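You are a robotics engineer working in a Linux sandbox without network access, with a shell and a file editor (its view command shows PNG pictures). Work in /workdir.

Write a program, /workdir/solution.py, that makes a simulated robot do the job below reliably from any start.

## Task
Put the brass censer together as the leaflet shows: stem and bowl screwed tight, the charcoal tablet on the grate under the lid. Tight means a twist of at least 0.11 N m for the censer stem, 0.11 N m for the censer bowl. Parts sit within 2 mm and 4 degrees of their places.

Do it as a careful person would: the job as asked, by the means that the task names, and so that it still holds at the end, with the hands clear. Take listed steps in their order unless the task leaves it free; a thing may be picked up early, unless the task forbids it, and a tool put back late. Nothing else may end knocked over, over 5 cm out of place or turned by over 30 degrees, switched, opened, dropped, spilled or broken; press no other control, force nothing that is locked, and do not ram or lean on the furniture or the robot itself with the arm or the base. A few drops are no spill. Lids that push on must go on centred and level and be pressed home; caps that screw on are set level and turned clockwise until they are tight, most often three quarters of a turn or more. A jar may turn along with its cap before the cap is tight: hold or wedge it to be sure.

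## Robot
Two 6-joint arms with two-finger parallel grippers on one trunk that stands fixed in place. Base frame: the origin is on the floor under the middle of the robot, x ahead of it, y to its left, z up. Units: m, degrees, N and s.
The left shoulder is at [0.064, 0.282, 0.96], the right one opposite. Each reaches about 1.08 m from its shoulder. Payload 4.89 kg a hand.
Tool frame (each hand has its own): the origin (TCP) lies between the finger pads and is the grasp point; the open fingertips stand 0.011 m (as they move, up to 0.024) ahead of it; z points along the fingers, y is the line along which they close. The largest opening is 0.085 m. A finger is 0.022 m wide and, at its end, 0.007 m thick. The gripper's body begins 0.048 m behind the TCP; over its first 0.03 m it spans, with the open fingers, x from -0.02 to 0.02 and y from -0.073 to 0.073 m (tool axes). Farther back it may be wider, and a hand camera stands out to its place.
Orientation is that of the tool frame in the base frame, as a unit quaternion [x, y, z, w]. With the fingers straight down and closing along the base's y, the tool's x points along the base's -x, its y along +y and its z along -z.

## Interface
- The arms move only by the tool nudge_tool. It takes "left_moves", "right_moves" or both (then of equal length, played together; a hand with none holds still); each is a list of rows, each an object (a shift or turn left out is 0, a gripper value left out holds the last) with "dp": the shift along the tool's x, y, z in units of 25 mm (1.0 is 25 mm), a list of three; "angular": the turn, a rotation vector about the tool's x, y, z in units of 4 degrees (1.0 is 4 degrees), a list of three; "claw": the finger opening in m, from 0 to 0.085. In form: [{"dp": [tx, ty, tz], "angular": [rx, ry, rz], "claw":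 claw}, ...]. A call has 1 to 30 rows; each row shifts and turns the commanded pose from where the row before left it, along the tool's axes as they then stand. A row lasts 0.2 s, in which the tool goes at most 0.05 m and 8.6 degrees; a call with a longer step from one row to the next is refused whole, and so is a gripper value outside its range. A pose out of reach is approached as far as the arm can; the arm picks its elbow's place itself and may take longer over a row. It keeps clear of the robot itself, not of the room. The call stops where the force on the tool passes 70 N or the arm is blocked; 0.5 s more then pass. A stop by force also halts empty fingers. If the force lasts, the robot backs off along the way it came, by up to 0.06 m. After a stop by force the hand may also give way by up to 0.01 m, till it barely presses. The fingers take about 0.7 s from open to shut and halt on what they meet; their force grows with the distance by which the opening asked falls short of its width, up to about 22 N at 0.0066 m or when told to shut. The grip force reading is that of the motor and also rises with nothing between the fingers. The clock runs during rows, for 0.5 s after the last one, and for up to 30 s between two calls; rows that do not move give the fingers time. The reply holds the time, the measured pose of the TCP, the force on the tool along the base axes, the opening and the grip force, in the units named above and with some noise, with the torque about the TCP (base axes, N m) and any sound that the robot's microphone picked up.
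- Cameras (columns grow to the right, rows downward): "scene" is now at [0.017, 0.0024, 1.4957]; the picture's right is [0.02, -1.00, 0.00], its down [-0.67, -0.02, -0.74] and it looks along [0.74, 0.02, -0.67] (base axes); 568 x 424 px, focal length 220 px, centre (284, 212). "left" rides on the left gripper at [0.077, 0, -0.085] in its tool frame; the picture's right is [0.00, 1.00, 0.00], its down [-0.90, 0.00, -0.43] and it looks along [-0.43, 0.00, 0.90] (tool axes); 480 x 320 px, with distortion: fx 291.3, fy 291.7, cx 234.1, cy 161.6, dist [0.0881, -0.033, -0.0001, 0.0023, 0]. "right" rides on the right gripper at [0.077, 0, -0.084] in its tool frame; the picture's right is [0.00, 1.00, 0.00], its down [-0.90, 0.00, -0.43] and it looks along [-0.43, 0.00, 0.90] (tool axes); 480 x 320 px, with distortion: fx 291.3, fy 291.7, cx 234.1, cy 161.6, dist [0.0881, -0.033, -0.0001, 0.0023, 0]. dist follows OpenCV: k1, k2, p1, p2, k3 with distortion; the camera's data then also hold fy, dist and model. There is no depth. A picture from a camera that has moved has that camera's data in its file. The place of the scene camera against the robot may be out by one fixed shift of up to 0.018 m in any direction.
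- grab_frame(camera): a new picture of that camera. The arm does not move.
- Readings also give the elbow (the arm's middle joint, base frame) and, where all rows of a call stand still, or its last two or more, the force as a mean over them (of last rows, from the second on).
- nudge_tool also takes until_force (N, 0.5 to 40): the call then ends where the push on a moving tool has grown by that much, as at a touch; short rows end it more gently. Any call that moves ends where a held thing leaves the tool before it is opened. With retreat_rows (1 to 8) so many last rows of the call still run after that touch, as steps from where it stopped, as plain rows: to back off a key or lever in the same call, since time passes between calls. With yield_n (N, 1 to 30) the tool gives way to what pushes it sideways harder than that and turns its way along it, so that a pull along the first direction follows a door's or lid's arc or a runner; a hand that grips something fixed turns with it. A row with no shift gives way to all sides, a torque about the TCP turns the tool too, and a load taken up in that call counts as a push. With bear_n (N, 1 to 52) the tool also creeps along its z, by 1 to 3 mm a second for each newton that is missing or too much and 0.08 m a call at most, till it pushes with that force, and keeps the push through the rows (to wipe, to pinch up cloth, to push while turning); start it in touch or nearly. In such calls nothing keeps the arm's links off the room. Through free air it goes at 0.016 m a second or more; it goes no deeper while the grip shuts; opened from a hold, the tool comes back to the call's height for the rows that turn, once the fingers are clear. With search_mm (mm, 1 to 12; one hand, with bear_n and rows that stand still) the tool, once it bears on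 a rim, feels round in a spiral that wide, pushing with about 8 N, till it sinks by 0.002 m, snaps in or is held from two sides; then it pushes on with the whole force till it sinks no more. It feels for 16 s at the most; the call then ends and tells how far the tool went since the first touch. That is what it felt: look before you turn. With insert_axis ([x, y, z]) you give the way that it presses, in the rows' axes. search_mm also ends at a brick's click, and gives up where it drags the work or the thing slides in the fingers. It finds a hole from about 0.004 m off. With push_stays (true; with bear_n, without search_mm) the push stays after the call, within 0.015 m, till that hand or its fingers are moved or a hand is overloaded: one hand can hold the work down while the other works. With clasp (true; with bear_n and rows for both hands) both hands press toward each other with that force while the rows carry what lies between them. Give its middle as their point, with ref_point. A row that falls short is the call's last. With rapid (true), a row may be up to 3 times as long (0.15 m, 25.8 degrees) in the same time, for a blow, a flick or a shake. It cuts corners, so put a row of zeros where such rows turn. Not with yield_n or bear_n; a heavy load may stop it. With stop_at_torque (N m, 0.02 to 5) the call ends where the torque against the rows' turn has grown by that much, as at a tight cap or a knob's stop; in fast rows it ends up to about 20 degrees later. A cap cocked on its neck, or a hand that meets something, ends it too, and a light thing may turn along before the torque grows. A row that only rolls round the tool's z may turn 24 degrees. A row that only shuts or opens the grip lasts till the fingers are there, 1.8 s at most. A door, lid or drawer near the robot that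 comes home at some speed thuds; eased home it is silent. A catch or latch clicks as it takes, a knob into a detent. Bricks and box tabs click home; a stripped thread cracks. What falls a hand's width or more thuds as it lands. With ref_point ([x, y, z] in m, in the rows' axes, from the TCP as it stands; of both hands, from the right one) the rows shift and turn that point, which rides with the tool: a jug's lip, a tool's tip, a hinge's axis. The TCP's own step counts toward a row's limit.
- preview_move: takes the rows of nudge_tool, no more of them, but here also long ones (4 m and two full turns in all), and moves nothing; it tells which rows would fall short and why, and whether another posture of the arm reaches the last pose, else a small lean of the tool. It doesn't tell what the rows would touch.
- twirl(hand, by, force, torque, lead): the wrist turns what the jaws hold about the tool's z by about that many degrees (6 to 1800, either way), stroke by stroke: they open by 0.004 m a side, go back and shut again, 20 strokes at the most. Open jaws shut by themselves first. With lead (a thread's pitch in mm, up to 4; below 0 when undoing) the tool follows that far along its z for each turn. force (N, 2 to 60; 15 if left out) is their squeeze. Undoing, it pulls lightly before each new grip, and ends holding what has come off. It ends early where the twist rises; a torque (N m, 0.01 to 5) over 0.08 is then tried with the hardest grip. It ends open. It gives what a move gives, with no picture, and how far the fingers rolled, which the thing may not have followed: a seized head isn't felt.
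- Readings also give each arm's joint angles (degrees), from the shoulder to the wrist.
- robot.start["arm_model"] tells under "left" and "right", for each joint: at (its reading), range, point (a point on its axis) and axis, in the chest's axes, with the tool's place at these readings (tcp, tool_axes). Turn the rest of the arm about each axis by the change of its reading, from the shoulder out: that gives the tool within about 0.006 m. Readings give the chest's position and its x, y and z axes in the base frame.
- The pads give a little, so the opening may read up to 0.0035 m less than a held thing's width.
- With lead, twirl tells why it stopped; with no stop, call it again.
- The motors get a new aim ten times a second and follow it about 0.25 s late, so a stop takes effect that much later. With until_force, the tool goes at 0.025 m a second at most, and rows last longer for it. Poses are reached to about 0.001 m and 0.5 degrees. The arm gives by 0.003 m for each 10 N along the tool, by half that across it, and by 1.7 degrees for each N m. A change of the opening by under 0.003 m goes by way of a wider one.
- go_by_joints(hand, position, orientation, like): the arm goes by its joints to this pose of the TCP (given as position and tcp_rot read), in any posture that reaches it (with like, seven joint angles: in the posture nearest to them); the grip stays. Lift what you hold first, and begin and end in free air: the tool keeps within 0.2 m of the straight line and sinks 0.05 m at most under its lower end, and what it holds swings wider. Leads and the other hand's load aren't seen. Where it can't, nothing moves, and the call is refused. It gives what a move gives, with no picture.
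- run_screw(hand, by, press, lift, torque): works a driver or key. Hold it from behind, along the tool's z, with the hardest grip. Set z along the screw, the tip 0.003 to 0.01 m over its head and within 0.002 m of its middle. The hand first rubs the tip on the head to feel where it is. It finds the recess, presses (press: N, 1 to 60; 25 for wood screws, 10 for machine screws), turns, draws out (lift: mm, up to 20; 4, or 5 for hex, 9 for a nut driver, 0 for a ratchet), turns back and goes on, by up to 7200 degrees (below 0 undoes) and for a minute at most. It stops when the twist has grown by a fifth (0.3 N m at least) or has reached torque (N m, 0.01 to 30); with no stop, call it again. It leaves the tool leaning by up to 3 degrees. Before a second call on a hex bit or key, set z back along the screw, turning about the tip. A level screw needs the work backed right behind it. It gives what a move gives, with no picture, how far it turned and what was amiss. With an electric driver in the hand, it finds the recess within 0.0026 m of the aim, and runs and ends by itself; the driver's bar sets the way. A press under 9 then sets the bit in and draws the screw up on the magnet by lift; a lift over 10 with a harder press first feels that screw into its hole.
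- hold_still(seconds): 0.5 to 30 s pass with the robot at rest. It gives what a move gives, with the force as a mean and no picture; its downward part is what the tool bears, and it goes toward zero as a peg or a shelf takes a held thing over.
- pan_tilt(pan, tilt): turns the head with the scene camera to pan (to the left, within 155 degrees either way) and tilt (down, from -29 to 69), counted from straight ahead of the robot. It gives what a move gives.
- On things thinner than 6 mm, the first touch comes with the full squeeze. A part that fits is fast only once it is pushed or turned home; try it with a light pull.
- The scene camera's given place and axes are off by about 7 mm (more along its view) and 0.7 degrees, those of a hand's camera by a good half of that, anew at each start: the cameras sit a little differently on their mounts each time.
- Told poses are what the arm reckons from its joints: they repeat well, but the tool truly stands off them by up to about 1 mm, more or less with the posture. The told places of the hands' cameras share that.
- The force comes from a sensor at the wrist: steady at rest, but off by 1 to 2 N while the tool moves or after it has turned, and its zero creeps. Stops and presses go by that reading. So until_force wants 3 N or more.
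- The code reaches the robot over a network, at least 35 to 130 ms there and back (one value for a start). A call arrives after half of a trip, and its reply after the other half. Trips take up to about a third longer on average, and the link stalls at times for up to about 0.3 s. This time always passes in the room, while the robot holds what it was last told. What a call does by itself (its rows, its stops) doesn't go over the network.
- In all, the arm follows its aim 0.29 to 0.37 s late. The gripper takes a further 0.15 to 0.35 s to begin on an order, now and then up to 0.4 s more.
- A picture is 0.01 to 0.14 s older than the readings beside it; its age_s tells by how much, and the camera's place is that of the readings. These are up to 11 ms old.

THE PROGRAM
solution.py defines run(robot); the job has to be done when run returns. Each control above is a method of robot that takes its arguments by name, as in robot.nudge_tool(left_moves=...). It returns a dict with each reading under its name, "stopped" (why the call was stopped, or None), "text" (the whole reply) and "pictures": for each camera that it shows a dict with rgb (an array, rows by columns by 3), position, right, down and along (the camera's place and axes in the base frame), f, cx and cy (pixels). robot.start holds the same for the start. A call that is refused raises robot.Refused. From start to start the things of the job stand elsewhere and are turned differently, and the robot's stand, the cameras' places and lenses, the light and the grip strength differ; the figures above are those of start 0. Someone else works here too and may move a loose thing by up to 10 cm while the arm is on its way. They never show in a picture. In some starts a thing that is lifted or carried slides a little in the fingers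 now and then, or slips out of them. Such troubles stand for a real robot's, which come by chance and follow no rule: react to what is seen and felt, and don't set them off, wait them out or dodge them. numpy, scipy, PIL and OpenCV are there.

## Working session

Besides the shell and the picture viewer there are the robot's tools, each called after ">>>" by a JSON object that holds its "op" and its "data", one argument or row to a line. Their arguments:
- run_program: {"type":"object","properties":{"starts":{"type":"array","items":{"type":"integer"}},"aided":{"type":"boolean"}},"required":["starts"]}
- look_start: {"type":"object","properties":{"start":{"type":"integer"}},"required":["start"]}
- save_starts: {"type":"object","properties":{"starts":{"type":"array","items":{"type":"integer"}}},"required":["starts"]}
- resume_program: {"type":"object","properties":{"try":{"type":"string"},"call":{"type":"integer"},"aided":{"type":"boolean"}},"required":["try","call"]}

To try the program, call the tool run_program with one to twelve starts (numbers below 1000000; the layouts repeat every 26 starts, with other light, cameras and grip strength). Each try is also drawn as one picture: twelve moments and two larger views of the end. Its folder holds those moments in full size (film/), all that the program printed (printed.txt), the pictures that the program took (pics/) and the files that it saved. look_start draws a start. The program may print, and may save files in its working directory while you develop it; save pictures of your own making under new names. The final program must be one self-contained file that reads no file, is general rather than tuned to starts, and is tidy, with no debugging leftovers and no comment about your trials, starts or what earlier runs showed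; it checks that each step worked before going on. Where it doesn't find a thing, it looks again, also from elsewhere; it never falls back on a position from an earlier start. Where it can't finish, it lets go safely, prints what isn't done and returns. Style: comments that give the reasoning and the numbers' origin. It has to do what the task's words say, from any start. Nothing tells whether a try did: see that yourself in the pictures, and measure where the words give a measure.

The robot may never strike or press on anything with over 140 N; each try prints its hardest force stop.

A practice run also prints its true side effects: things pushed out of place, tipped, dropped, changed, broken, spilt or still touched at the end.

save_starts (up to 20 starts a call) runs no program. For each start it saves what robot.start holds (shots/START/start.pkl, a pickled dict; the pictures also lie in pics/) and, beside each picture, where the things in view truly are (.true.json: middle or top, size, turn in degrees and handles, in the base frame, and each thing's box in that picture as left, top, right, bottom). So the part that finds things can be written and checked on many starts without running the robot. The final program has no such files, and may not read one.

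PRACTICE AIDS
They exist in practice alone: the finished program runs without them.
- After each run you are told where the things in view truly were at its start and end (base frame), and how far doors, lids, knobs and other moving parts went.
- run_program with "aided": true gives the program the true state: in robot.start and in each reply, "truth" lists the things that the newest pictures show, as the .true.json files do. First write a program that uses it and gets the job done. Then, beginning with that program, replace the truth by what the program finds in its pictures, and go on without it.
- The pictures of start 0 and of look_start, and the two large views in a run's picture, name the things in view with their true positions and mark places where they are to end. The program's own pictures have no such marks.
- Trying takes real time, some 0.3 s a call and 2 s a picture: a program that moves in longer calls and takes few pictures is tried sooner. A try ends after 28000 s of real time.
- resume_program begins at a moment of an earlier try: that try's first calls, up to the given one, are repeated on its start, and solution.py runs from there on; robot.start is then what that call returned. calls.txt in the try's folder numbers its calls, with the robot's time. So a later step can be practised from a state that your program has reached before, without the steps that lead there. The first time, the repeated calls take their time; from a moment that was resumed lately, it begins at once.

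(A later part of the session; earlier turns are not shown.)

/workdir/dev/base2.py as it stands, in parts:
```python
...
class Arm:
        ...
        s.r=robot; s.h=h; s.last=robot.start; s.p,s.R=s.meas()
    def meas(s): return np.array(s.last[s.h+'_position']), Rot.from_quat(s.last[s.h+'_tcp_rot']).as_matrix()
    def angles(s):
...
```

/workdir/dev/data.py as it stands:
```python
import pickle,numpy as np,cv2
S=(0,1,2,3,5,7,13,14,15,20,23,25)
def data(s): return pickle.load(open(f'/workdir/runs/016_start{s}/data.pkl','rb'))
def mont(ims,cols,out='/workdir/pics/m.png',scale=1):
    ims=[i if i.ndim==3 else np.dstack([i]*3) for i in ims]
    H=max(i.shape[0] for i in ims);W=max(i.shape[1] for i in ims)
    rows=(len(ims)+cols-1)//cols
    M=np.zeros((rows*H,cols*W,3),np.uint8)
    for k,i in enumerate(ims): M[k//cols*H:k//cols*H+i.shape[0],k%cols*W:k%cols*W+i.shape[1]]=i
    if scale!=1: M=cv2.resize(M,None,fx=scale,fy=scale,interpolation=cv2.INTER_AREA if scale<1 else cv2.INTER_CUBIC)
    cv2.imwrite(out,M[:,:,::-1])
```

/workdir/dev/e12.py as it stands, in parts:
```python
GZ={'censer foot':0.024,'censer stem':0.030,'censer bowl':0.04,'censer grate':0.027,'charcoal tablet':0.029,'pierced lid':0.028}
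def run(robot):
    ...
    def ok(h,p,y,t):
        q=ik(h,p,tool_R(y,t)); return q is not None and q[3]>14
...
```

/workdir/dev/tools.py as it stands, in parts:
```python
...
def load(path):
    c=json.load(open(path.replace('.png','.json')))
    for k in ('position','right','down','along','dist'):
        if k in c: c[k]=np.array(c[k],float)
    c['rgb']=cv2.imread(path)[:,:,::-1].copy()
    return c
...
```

View /workdir/pics/m.png

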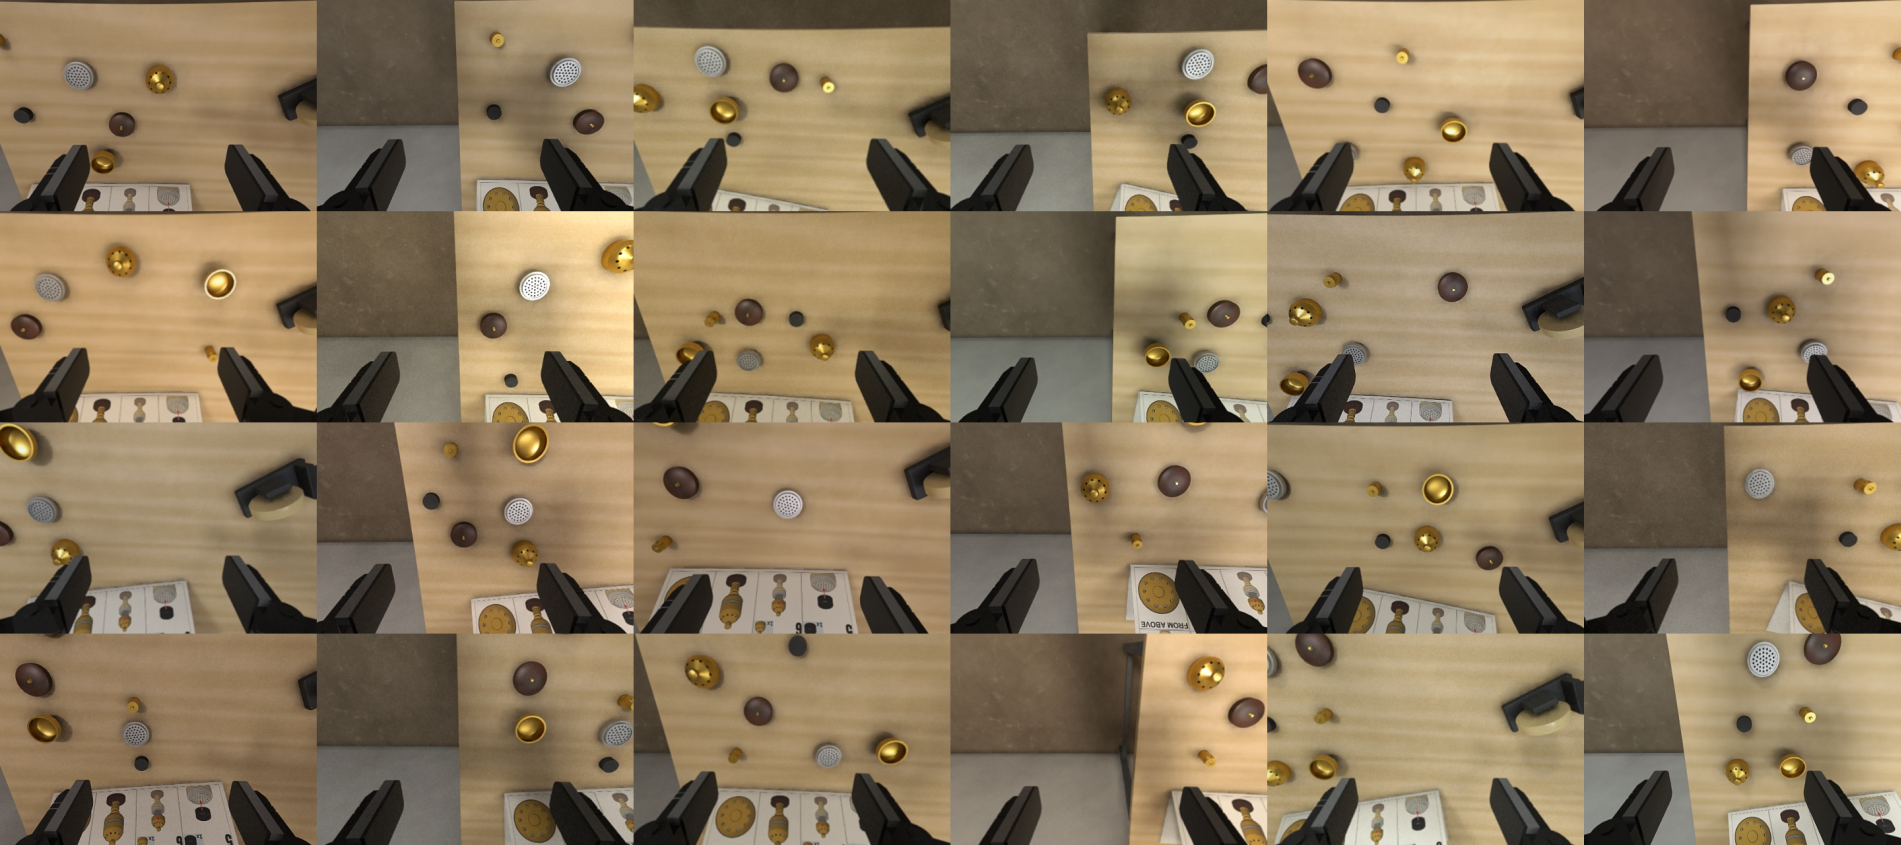

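```bash
cd /workdir/dev; cat > v1.py <<'E'
from data import *
def chroma(rgb,s=0.8):
    L=np.log(cv2.GaussianBlur(rgb.astype(np.float32),(0,0),s)+4)
    return L[...,0]-L[...,1],L[...,1]-L[...,2],L.mean(2)
def table_col(rgb):
    a,b,l=chroma(rgb); w=rgb[...,0].astype(float)-rgb[...,2]
    m=(w>0.8*np.percentile(w,85))&(rgb.max(2)<250)
    return np.median(a[m]),np.median(b[m]),np.median(l[m])
if __name__=='__main__':
  ims=[]
  for s in S:
    D=data(s)
    for h in('left','right'):
        print(s,h,[np.round(table_col(d['rgb']),2).tolist() for d in D if d['hand']==h][:7])
  for s,i in((0,1),(3,11),(7,1),(0,16),(13,15),(7,16),(3,17),(23,9)):
    d=data(s)[i]; a,b,l=chroma(d['rgb']); t=table_col(d['rgb'])
    f=lambda x:np.clip(128+x*250,0,255).astype(np.uint8)
    ims+=[d['rgb'],f(a-t[0]),f(b-t[1])]
  mont(ims,6,scale=0.66)
E
python v1.py
```

```text
0 left [[0.18000000715255737, 0.30000001192092896, 4.880000114440918], [0.18000000715255737, 0.28999999165534973, 4.880000114440918], [0.18000000715255737, 0.30000001192092896, 4.949999809265137], [0.18000000715255737, 0.30000001192092896, 4.900000095367432], [0.18000000715255737, 0.30000001192092896, 4.809999942779541], [0.18000000715255737, 0.28999999165534973, 4.909999847412109], [0.17000000178813934, 0.2800000011920929, 4.800000190734863]]
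0 right [[0.14000000059604645, 0.27000001072883606, 4.989999771118164], [0.14000000059604645, 0.27000001072883606, 4.940000057220459], [0.15000000596046448, 0.2800000011920929, 4.809999942779541], [0.14000000059604645, 0.27000001072883606, 4.909999847412109], [0.14000000059604645, 0.27000001072883606, 4.860000133514404], [0.15000000596046448, 0.27000001072883606, 4.829999923706055], [0.1599999964237213, 0.2800000011920929, 4.579999923706055]]
1 left [[0.12999999523162842, 0.3199999928474426, 5.139999866485596], [0.12999999523162842, 0.3199999928474426, 5.0], [0.12999999523162842, 0.3199999928474426, 5.090000152587891], [0.12999999523162842, 0.33000001311302185, 5.019999980926514], [0.12999999523162842, 0.3199999928474426, 5.0], [0.12999999523162842, 0.3199999928474426, 5.0], [0.12999999523162842, 0.3100000023841858, 5.050000190734863]]
1 right [[0.11999999731779099, 0.2800000011920929, 5.139999866485596], [0.12999999523162842, 0.28999999165534973, 5.079999923706055], [0.12999999523162842, 0.30000001192092896, 5.010000228881836], [0.12999999523162842, 0.28999999165534973, 5.059999942779541], [0.12999999523162842, 0.28999999165534973, 5.0], [0.12999999523162842, 0.30000001192092896, 4.800000190734863], [0.12999999523162842, 0.3100000023841858, 4.900000095367432]]
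2 left [[0.15000000596046448, 0.2800000011920929, 5.179999828338623], [0.15000000596046448, 0.27000001072883606, 5.170000076293945], [0.15000000596046448, 0.2800000011920929, 5.079999923706055], [0.15000000596046448, 0.28999999165534973, 5.179999828338623], [0.15000000596046448, 0.2800000011920929, 5.110000133514404], [0.15000000596046448, 0.2800000011920929, 5.079999923706055], [0.15000000596046448, 0.27000001072883606, 5.03000020980835]]
2 right [[0.1599999964237213, 0.27000001072883606, 5.190000057220459], [0.1599999964237213, 0.25999999046325684, 5.199999809265137], [0.17000000178813934, 0.2800000011920929, 5.059999942779541], [0.17000000178813934, 0.2800000011920929, 5.190000057220459], [0.17000000178813934, 0.27000001072883606, 5.159999847412109], [0.17000000178813934, 0.27000001072883606, 5.079999923706055], [0.17000000178813934, 0.27000001072883606, 5.019999980926514]]
3 left [[0.20000000298023224, 0.3499999940395355, 5.0], [0.20000000298023224, 0.3400000035762787, 5.059999942779541], [0.20000000298023224, 0.3400000035762787, 5.010000228881836], [0.20000000298023224, 0.3499999940395355, 4.989999771118164], [0.20000000298023224, 0.3400000035762787, 5.059999942779541], [0.20000000298023224, 0.3400000035762787, 4.980000019073486], [0.20000000298023224, 0.3400000035762787, 4.989999771118164]]
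3 right [[0.15000000596046448, 0.3199999928474426, 5.230000019073486], [0.15000000596046448, 0.3199999928474426, 5.190000057220459], [0.15000000596046448, 0.33000001311302185, 5.139999866485596], [0.15000000596046448, 0.33000001311302185, 5.190000057220459], [0.15000000596046448, 0.33000001311302185, 5.079999923706055], [0.15000000596046448, 0.33000001311302185, 5.010000228881836], [0.15000000596046448, 0.33000001311302185, 5.050000190734863]]
5 left [[0.17000000178813934, 0.3700000047683716, 4.920000076293945], [0.17000000178813934, 0.3700000047683716, 4.940000057220459], [0.17000000178813934, 0.3799999952316284, 4.980000019073486], [0.17000000178813934, 0.3799999952316284, 4.909999847412109], [0.17000000178813934, 0.3700000047683716, 4.909999847412109], [0.17000000178813934, 0.3799999952316284, 4.849999904632568], [0.1599999964237213, 0.36000001430511475, 4.880000114440918]]
5 right [[0.10000000149011612, 0.28999999165534973, 5.139999866485596], [0.10000000149011612, 0.28999999165534973, 5.130000114440918], [0.10999999940395355, 0.3100000023841858, 4.880000114440918], [0.10000000149011612, 0.30000001192092896, 5.110000133514404], [0.10000000149011612, 0.28999999165534973, 4.96999979019165], [0.10000000149011612, 0.28999999165534973, 5.039999961853027], [0.10000000149011612, 0.2800000011920929, 5.059999942779541]]
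7 left [[0.11999999731779099, 0.20999999344348907, 5.119999885559082], [0.11999999731779099, 0.20999999344348907, 5.0], [0.11999999731779099, 0.20999999344348907, 5.050000190734863], [0.11999999731779099, 0.2199999988079071, 5.010000228881836], [0.11999999731779099, 0.20999999344348907, 4.949999809265137], [0.11999999731779099, 0.20999999344348907, 5.03000020980835], [0.10999999940395355, 0.20999999344348907, 5.0]]
7 right [[0.15000000596046448, 0.23000000417232513, 5.170000076293945], [0.15000000596046448, 0.23999999463558197, 5.039999961853027], [0.15000000596046448, 0.25, 5.050000190734863], [0.15000000596046448, 0.23999999463558197, 5.070000171661377], [0.15000000596046448, 0.23999999463558197, 5.050000190734863], [0.15000000596046448, 0.25, 4.929999828338623], [0.15000000596046448, 0.25, 4.960000038146973]]
13 left [[0.12999999523162842, 0.25, 4.889999866485596], [0.12999999523162842, 0.23999999463558197, 4.940000057220459], [0.12999999523162842, 0.25, 4.96999979019165], [0.12999999523162842, 0.25999999046325684, 4.909999847412109], [0.12999999523162842, 0.23999999463558197, 4.940000057220459], [0.12999999523162842, 0.23999999463558197, 4.929999828338623], [0.12999999523162842, 0.23000000417232513, 4.96999979019165]]
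13 right [[0.18000000715255737, 0.2800000011920929, 5.070000171661377], [0.1899999976158142, 0.28999999165534973, 4.96999979019165], [0.1899999976158142, 0.28999999165534973, 4.869999885559082], [0.1899999976158142, 0.28999999165534973, 4.929999828338623], [0.1899999976158142, 0.28999999165534973, 4.900000095367432], [0.20000000298023224, 0.28999999165534973, 4.699999809265137], [0.20000000298023224, 0.28999999165534973, 4.730000019073486]]
14 left [[0.17000000178813934, 0.2800000011920929, 4.940000057220459], [0.18000000715255737, 0.28999999165534973, 4.900000095367432], [0.18000000715255737, 0.28999999165534973, 4.920000076293945], [0.1899999976158142, 0.30000001192092896, 4.840000152587891], [0.18000000715255737, 0.2800000011920929, 4.900000095367432], [0.18000000715255737, 0.28999999165534973, 4.739999771118164], [0.17000000178813934, 0.28999999165534973, 4.900000095367432]]
14 right [[0.15000000596046448, 0.27000001072883606, 5.130000114440918], [0.15000000596046448, 0.27000001072883606, 5.0], [0.1599999964237213, 0.2800000011920929, 4.940000057220459], [0.15000000596046448, 0.2800000011920929, 5.070000171661377], [0.1599999964237213, 0.2800000011920929, 4.889999866485596], [0.1599999964237213, 0.27000001072883606, 4.889999866485596], [0.17000000178813934, 0.28999999165534973, 4.829999923706055]]
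15 left [[0.12999999523162842, 0.30000001192092896, 4.920000076293945], [0.12999999523162842, 0.28999999165534973, 4.929999828338623], [0.12999999523162842, 0.28999999165534973, 4.940000057220459], [0.14000000059604645, 0.3100000023841858, 4.860000133514404], [0.12999999523162842, 0.28999999165534973, 4.800000190734863], [0.12999999523162842, 0.28999999165534973, 4.900000095367432], [0.12999999523162842, 0.2800000011920929, 4.849999904632568]]
15 right [[0.15000000596046448, 0.30000001192092896, 5.010000228881836], [0.15000000596046448, 0.28999999165534973, 5.0], [0.1599999964237213, 0.30000001192092896, 5.010000228881836], [0.15000000596046448, 0.30000001192092896, 5.010000228881836], [0.15000000596046448, 0.28999999165534973, 5.019999980926514], [0.1599999964237213, 0.30000001192092896, 4.869999885559082], [0.15000000596046448, 0.28999999165534973, 4.960000038146973]]
20 left [[0.1899999976158142, 0.28999999165534973, 4.889999866485596], [0.1899999976158142, 0.28999999165534973, 4.78000020980835], [0.1899999976158142, 0.30000001192092896, 4.800000190734863], [0.1899999976158142, 0.30000001192092896, 4.849999904632568], [0.1899999976158142, 0.28999999165534973, 4.829999923706055], [0.1899999976158142, 0.28999999165534973, 4.889999866485596], [0.1899999976158142, 0.2800000011920929, 4.829999923706055]]
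20 right [[0.15000000596046448, 0.28999999165534973, 5.03000020980835], [0.15000000596046448, 0.28999999165534973, 4.840000152587891], [0.17000000178813934, 0.30000001192092896, 4.71999979019165], [0.15000000596046448, 0.30000001192092896, 4.920000076293945], [0.15000000596046448, 0.28999999165534973, 4.900000095367432], [0.1599999964237213, 0.28999999165534973, 4.71999979019165], [0.1599999964237213, 0.28999999165534973, 4.760000228881836]]
23 left [[0.1599999964237213, 0.3100000023841858, 5.0], [0.1599999964237213, 0.30000001192092896, 4.889999866485596], [0.1599999964237213, 0.3100000023841858, 4.909999847412109], [0.1599999964237213, 0.3199999928474426, 4.940000057220459], [0.1599999964237213, 0.30000001192092896, 4.909999847412109], [0.1599999964237213, 0.30000001192092896, 4.889999866485596], [0.15000000596046448, 0.28999999165534973, 4.949999809265137]]
23 right [[0.18000000715255737, 0.3100000023841858, 5.119999885559082], [0.18000000715255737, 0.3100000023841858, 5.179999828338623], [0.1899999976158142, 0.33000001311302185, 5.019999980926514], [0.18000000715255737, 0.33000001311302185, 5.170000076293945], [0.18000000715255737, 0.3100000023841858, 5.070000171661377], [0.18000000715255737, 0.3199999928474426, 4.940000057220459], [0.18000000715255737, 0.3199999928474426, 5.019999980926514]]
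25 left [[0.10999999940395355, 0.27000001072883606, 5.159999847412109], [0.10999999940395355, 0.27000001072883606, 5.059999942779541], [0.10999999940395355, 0.2800000011920929, 5.110000133514404], [0.10999999940395355, 0.2800000011920929, 5.03000020980835], [0.10999999940395355, 0.27000001072883606, 5.070000171661377], [0.10999999940395355, 0.27000001072883606, 4.96999979019165], [0.10999999940395355, 0.25999999046325684, 5.079999923706055]]
25 right [[0.10999999940395355, 0.25999999046325684, 5.190000057220459], [0.10999999940395355, 0.25999999046325684, 5.059999942779541], [0.11999999731779099, 0.2800000011920929, 5.039999961853027], [0.10999999940395355, 0.25999999046325684, 5.090000152587891], [0.10999999940395355, 0.27000001072883606, 5.050000190734863], [0.10999999940395355, 0.25999999046325684, 5.050000190734863], [0.10999999940395355, 0.27000001072883606, 5.110000133514404]]
```

View /workdir/pics/m.png

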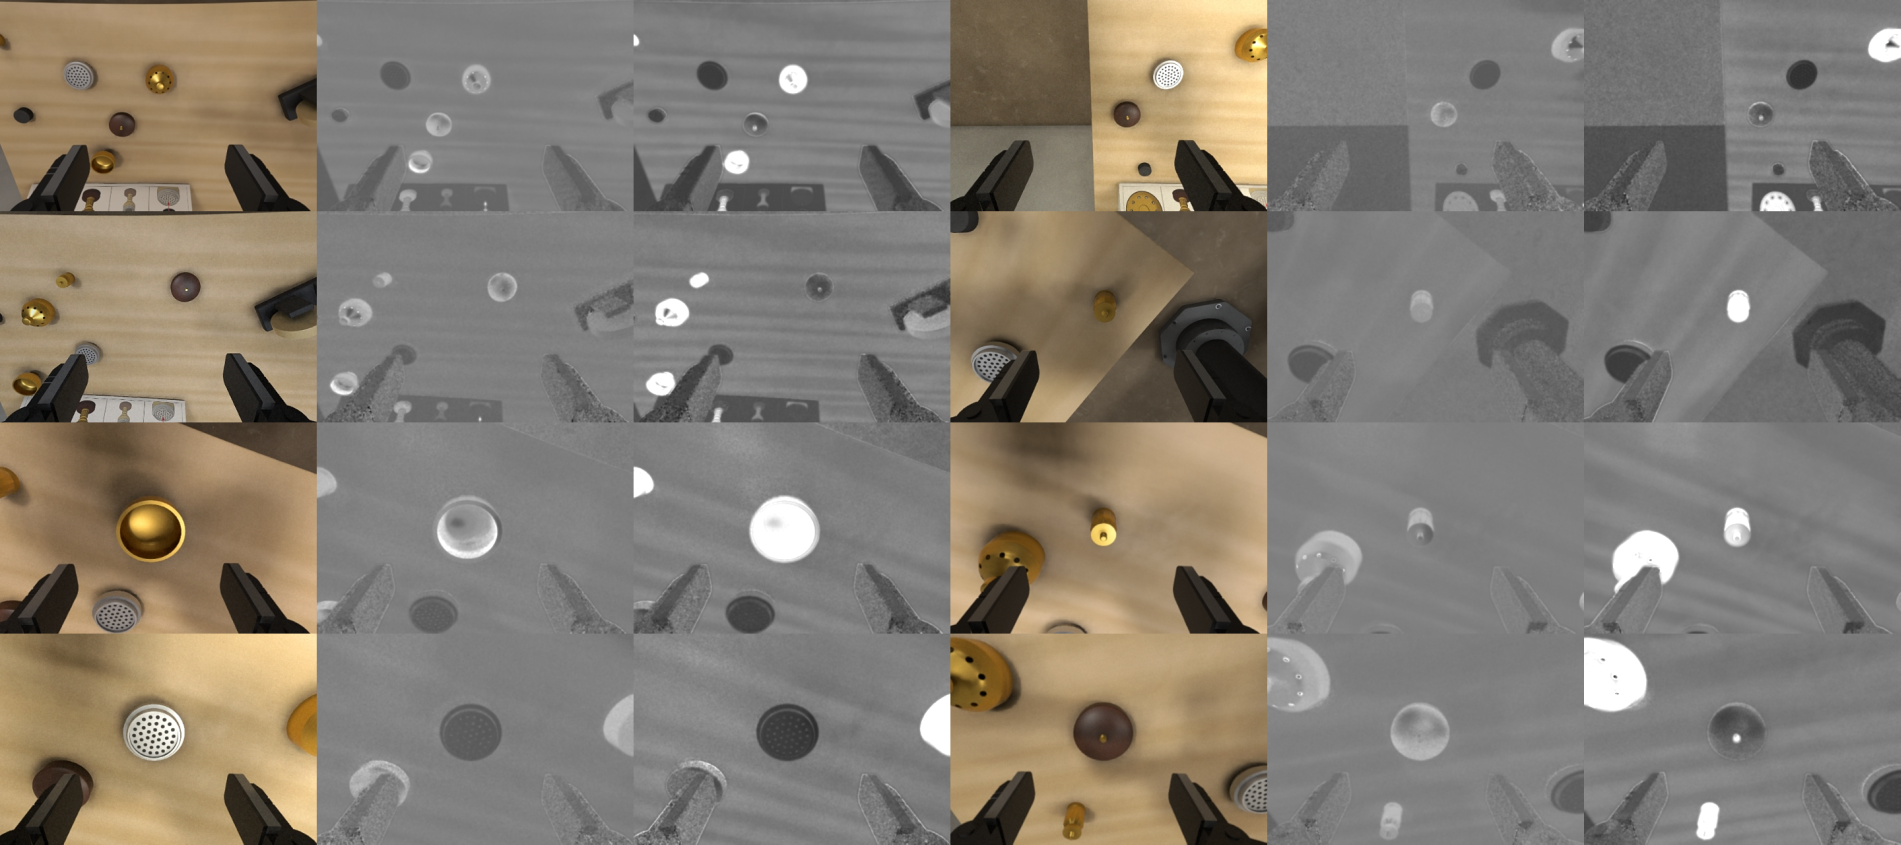

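```bash
cd /workdir/dev; cat > v2.py <<'E'
from data import *
from scipy.spatial.transform import Rotation as Rot
from scipy.optimize import least_squares
UP=np.array([0,0,1.])
def unit(v): v=np.asarray(v,float); return v/np.linalg.norm(v,axis=-1,keepdims=True)
PARTS={'censer foot':('red',[(30,0),(30,12),(28,14.5)]),
'censer stem':('brass',[(12,0),(12,5),(11.5,26),(10.4,35)]),
'censer bowl':('brass',[(14,0),(26,18),(29.3,25),(29.3,36)]),
'censer grate':('grey',[(25.5,0),(29,6),(29,14),(25.6,20)]),
'charcoal tablet':('black',[(16.5,0),(16.5,15)]),
'pierced lid':('brass',[(29.3,0),(29.3,20),(22,32),(8,53)])}
def ramp(x,a,b): return np.clip((x-a)/(b-a),0,1).astype(np.float32)
class View:
    def __init__(s,pic,mount=np.zeros(6)):
        s.pic=pic; s.set(mount)
        s.K=np.array([[pic['f'],0,pic['cx']],[0,pic['fy'],pic['cy']],[0,0,1]]); s.dist=np.array(pic['dist'],float)
        rgb=pic['rgb'].astype(np.float32); s.rgb=rgb
        L=np.log(cv2.GaussianBlur(rgb,(0,0),0.7)+4); a,b,l=L[...,0]-L[...,1],L[...,1]-L[...,2],L.mean(2)
        w=rgb[...,0]-rgb[...,2]; w[(b>0.55)|(rgb.max(2)>250)]=0
        m=w>0.8*np.percentile(w,90)
        a,b,l=(x-np.median(x[m]) for x in(a,b,l))
        s.col={'brass':ramp(b,0.1,0.5),'red':ramp(a-0.55*b,0.04,0.2),'grey':ramp(-a-b,0.08,0.32)}
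        s.col['black']=ramp(-l,0.5,1.0)*ramp(-a-b,0.03,0.2)
    def set(s,mount):
        R=np.column_stack([s.pic[k] for k in('right','down','along')]); u,_,vt=np.linalg.svd(R); R=u@vt
        s.p=s.pic['position']+R@mount[:3]; s.R=R@Rot.from_rotvec(mount[3:]).as_matrix()
    def proj(s,P):
        d=(P-s.p)@s.R; x,y=d[...,0]/d[...,2],d[...,1]/d[...,2]
        k1,k2,p1,p2,k3=s.dist; r2=x*x+y*y; g=1+k1*r2+k2*r2**2
        x,y=x*g+2*p1*x*y+p2*(r2+2*x*x), y*g+p1*(r2+2*y*y)+2*p2*x*y
        return np.stack([s.K[0,0]*x+s.K[0,2],s.K[1,1]*y+s.K[1,2]],-1)
def samp(im,uv): 
    uv=uv.astype(np.float32); return cv2.remap(im,uv[...,0],uv[...,1],cv2.INTER_LINEAR,borderMode=cv2.BORDER_REPLICATE)
TH=np.linspace(0,2*np.pi,180,endpoint=False); N=np.stack([np.cos(TH[::3]),np.sin(TH[::3])],1)
def cloud(name): return np.concatenate([np.stack([r*np.cos(TH),r*np.sin(TH),0*TH+z],1) for r,z in PARTS[name][1]])/1000
def edges(v,uv,n,col,reach):
    t=np.arange(-reach-2,reach+2.01,0.5); P=uv[:,None]+t[None,:,None]*n[:,None]
    m=samp(v.col[col],P); c=samp(v.rgb,P)
    drop=np.clip(m[:,:-8]-m[:,8:],0,1); g=np.linalg.norm(c[:,2:-6]-c[:,6:-2],axis=2)
    r=drop*g; i=np.clip(r.argmax(1),1,r.shape[1]-2); k=np.arange(len(uv))
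    a,b,c=r[k,i-1],r[k,i],r[k,i+1]
    off=t[4+i]+0.5*np.clip(0.5*(a-c)/np.minimum(a-2*b+c,-1e-6),-1,1)
    return uv+off[:,None]*n,drop[k,i]>0.35
def fit(v,name,base,free_z=False):
    C=cloud(name); base=np.array(base,float)
    for reach in(12,5,2.5):
        uv=v.proj(base+C); i=(uv@N.T).argmax(0); e,ok=edges(v,uv[i],N,PARTS[name][0],reach)
        if ok.sum()<15: return None
        Q,E,n=C[i][ok],e[ok],N[ok]
        f=lambda x:((v.proj(base+np.r_[x,np.zeros(3-len(x))]/1000+Q)-E)*n).sum(1)
        r=least_squares(f,np.zeros(2+free_z),loss='soft_l1' if reach>5 else 'cauchy',f_scale=reach/4); base[:len(r.x)]+=r.x/1000
    return base,Q,E,n,r.fun
def calib(D,h):
    V=[d for d in D if d['hand']==h and (d['tag']=='cal' or 'hover' in d['tag'])]
    mount=np.zeros(6); views=[View(d) for d in V]; pos={}; z=0.74
    for it in range(3):
        obs=[]
        for d,v in zip(V,views):
            v.set(mount)
            for n in PARTS:
                if n not in d['seen']: continue
                c=d['truth'][n]['centre']; key=(n,c[0],c[1]); u=v.proj(np.array(c))
                if not(30<u[0]<450 and 20<u[1]<230) or np.linalg.norm(c-v.p)>0.3: continue
                r=fit(v,n,[*pos.get(key,c[:2]),z],it==0)
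                if r is None: continue
                pos.setdefault(key,np.array(c[:2])); obs.append((v,key,*r[1:4]))
        keys=list(pos)
        def f(x):
            out=[]
            for v in views: v.set(x[:6]/1000)
            for v,k,Q,E,n in obs:
                j=7+2*keys.index(k); out.append(((v.proj(np.array([k[1]+x[j]/1000,k[2]+x[j+1]/1000,0.74+x[6]/1000])+Q)-E)*n).sum(1))
            return np.concatenate(out+[x[7:]*0.05,[x[6]*3]])
        r=least_squares(f,np.r_[mount*1000,np.zeros(1+2*len(keys))],loss='soft_l1',f_scale=0.5); x=r.x; mount=x[:6]/1000; z=0.74+x[6]/1000
        for j,k in enumerate(keys): pos[k]=np.array(k[1:])+x[7+2*j:9+2*j]/1000
    return mount,z,pos,r,obs
if __name__=='__main__':
    np.set_printoptions(precision=1,suppress=True,linewidth=200); out={}; res={n:[] for n in PARTS}
    for s in S:
        D=data(s)
        for h in('left','right'):
            mount,z,pos,r,obs=calib(D,h); out[s,h]=(mount,z,pos)
            print(s,h[0],len(obs),mount*1000,'z%.1f'%r.x[6],r.x[7:],'med %.2f'%np.median(abs(r.fun)))
            k=0
            for o in obs: res[o[1][0]].append(np.c_[o[2][:,2]*1000,r.fun[k:k+len(o[2])]]); k+=len(o[2])
    for n in res:
        a=np.concatenate(res[n]); print(n,[(float(z),int((a[:,0]==z).sum()),'%.2f %.2f'%(np.median(a[a[:,0]==z,1]),np.std(a[a[:,0]==z,1]))) for z in np.unique(a[:,0])])
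    pickle.dump(out,open('cal.pkl','wb'))
E
time python v2.py
```

```text
0 l 9 [-2.2 -2.7 -2.7 -0.2  3.4  1.3] z1.7 [ 1.8 -1.9  0.5 -1.1  0.8 -1.1  1.2 -1.4] med 0.53
0 r 7 [ -1.   -3.6  -3.  -23.9   2.7   2.1] z-1.2 [-0.2 -0.7 14.5 11.7 -0.5 -0.7] med 0.15
1 l 13 [-5.6  1.   2.2 -6.5  4.2  0.7] z0.7 [ 0.9 -1.3  0.4 -0.1  1.  -0.1  1.2 -0.1  1.  -0.6] med 0.25
1 r 9 [  8.   -4.8  -7.9 -14.  -21.4   6.7] z-0.5 [ 0.5 -0.2  1.2 -0.4 -0.7  0.5 -1.3 -0.2] med 0.71
2 l 11 [-0.2 -2.8 -1.9 -9.6  3.2  2.8] z1.1 [ 0.2 -0.7  1.2 -0.8  0.7  0.4  1.3 -0.2] med 0.25
2 r 9 [-8.6 -2.8 -2.   6.5 28.7 27.2] z-1.0 [0.7 0.  3.8 7.8 5.3 0.3 4.6 8.7] med 0.36
3 l 7 [ -4.3 -10.5 -11.7 -48.9  29.9 -10. ] z-2.4 [-2.1 -0.6 -1.1  0.8 -0.9  0.2] med 0.76
3 r 10 [0.3 1.6 4.2 4.7 4.6 2.4] z-2.1 [ 1.8 -0.4  0.8  0.1  1.6 -0.7] med 0.48
5 l 21 [ 0.8  3.5  0.4 14.3  3.5 -2.4] z1.4 [-0.1  0.8  4.3 -1.8 -0.3  0.8 -0.3  0.3 -0.   0.4] med 0.60
5 r 11 [ 2.5 -5.1 -5.  -5.8 -5.7 -1.3] z-1.1 [-0.1  0.6 -0.6  0.  -0.7 -0.   5.5  6. ] med 0.30
7 l 7 [ 0.7 -3.9 -2.1 -5.9 -4.2  8.7] z0.4 [ 0.7  1.4  1.5 -1.2  5.3  0.5] med 0.20
7 r 14 [ 4.1 -0.3  5.7 -2.2 -8.5 -1.1] z-1.1 [ 0.2  0.7  0.3  0.1  0.5  0.6 -0.4  1.4 -0.2  0.7] med 0.41
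13 l 8 [  1.8  13.8  -6.7  47.7 -17.8   7.3] z-0.2 [-3.3  0.2  0.1  0.7  6.9 -0.5] med 0.78
13 r 16 [ 3.2 -0.7  4.4 -9.6  3.4  4.8] z-1.2 [-0.7 -0.  -0.6 -0.6 -1.6 -0.2 -0.7 -0.2 -0.3  0.1 -0.5 -1. ] med 0.37
14 l 9 [  2.6  -5.9   6.7  -4.8  -6.8 -12.7] z-0.1 [ 2.4  0.2  0.4  1.2  0.3 -0.8  1.   1. ] med 0.46
14 r 15 [-1.8  2.7 -1.8 -1.5  3.7 -5.6] z-0.4 [-0.3  1.3 -0.6  0.8 -0.  -0.1 -0.   0.6 -0.1  0.7] med 0.34
15 l 17 [-5.8 -1.9 -1.4  2.9  1.1  5.9] z0.6 [ 0.3  0.5  0.9  0.9  0.6 -0.7 -0.5 -0.2  0.7  0.2] med 0.36
15 r 5 [ -2.1  -7.8 -17.2 -44.1   1.8   0.8] z2.1 [-1.4 -0.3] med 0.46
20 l 12 [-2.5 -5.  -3.1 -8.2 -9.1 -4.2] z1.9 [ 1.4 -0.9  0.7 -0.5 -0.2 -1.1 -0.3 -0.7 -0.1 -0.2] med 0.39
20 r 9 [ -3.3  -2.4   4.8  -5.4   2.2 -11.4] z-0.1 [ 0.8 -0.5 -0.1 -0.3 -0.6 -0.6] med 0.56
23 l 15 [ 3.   3.6 -4.  14.3 -6.  -7.6] z1.7 [ 0.2 -0.4  0.1  0.3 -0.2  0.   0.8  0.3  1.  -1.2  0.6 -0.5] med 0.51
23 r 6 [ -4.8  -9.3  -2.2 -16.3   7.8  -1.1] z-1.4 [ 0.2  4.2 -0.9  1.8] med 0.32
25 l 9 [ -0.9  -6.4  -6.2 -13.    0.2  -6.6] z-0.8 [-0.3 -0.1  2.4  0.1  1.4 -3. ] med 0.34
25 r 20 [ 1.4  1.2 -5.5 -7.1 -4.1  1.7] z1.0 [ 0.9  0.3  0.8  0.4  1.4  0.5  0.6  0.1  0.8  0.4  0.2 -0.1] med 0.34
censer foot [(0.0, 811, '0.30 0.94'), (12.0, 1530, '0.00 0.48'), (14.5, 299, '0.07 0.54')]
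censer stem [(0.0, 1371, '-0.04 0.40'), (5.0, 41, '1.19 0.85'), (26.0, 195, '0.51 0.76'), (35.0, 1254, '-0.13 0.38')]
censer bowl [(0.0, 122, '0.16 1.30'), (18.0, 133, '-0.75 0.65'), (25.0, 739, '0.38 1.96'), (36.0, 1170, '0.07 1.19')]
censer grate [(0.0, 143, '2.93 2.59'), (6.0, 814, '0.66 1.77'), (14.0, 940, '-0.12 1.05'), (20.0, 194, '1.04 1.11')]
charcoal tablet [(0.0, 942, '0.55 0.54'), (15.0, 1284, '0.34 0.44')]
pierced lid [(0.0, 939, '0.21 0.80'), (20.0, 965, '0.78 0.78'), (32.0, 90, '0.18 0.95'), (53.0, 262, '-0.83 0.83')]
real	0m23.969s
user	0m29.944s
sys	0m0.296s
```

```bash
cd /workdir/dev; cat > v3.py <<'E'
from v2 import *
cal=pickle.load(open('cal.pkl','rb')); ims=[]
for s,h in((1,'left'),(14,'right'),(25,'right'),(23,'left'),(7,'right')):
    mount,z,pos=cal[s,h]
    for d in data(s):
        if d['hand']!=h or not('hover' in d['tag']): continue
        n=d['tag'][6:]; v=View(d,mount); c=d['truth'][n]['centre']
        b,Q,E,nn,res=fit(v,n,[*c[:2],z]); u=v.proj(np.array(c)); K=2.5
        M=np.array([[K,0,160-K*u[0]],[0,K,160-K*u[1]]]); im=cv2.warpAffine(d['rgb'],M,(320,320),flags=cv2.INTER_CUBIC)
        for p in v.proj(b+Q): cv2.circle(im,tuple(np.round(K*p+M[:,2]).astype(int)),1,(0,255,0),-1)
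        for p in E: cv2.circle(im,tuple(np.round(K*p+M[:,2]).astype(int)),1,(0,0,255),-1)
        ims.append(im)
mont(ims[:24],6)
d=data(1)[1]; im=(255*(d['rgb']/255.)**0.5).astype(np.uint8); d2=data(14)[10]; im2=(255*(d2['rgb']/255.)**0.5).astype(np.uint8)
mont([im[190:],im2[190:]],1,'/workdir/pics/n.png',3.5)
E
python v3.py
```

```text
(no output)
```

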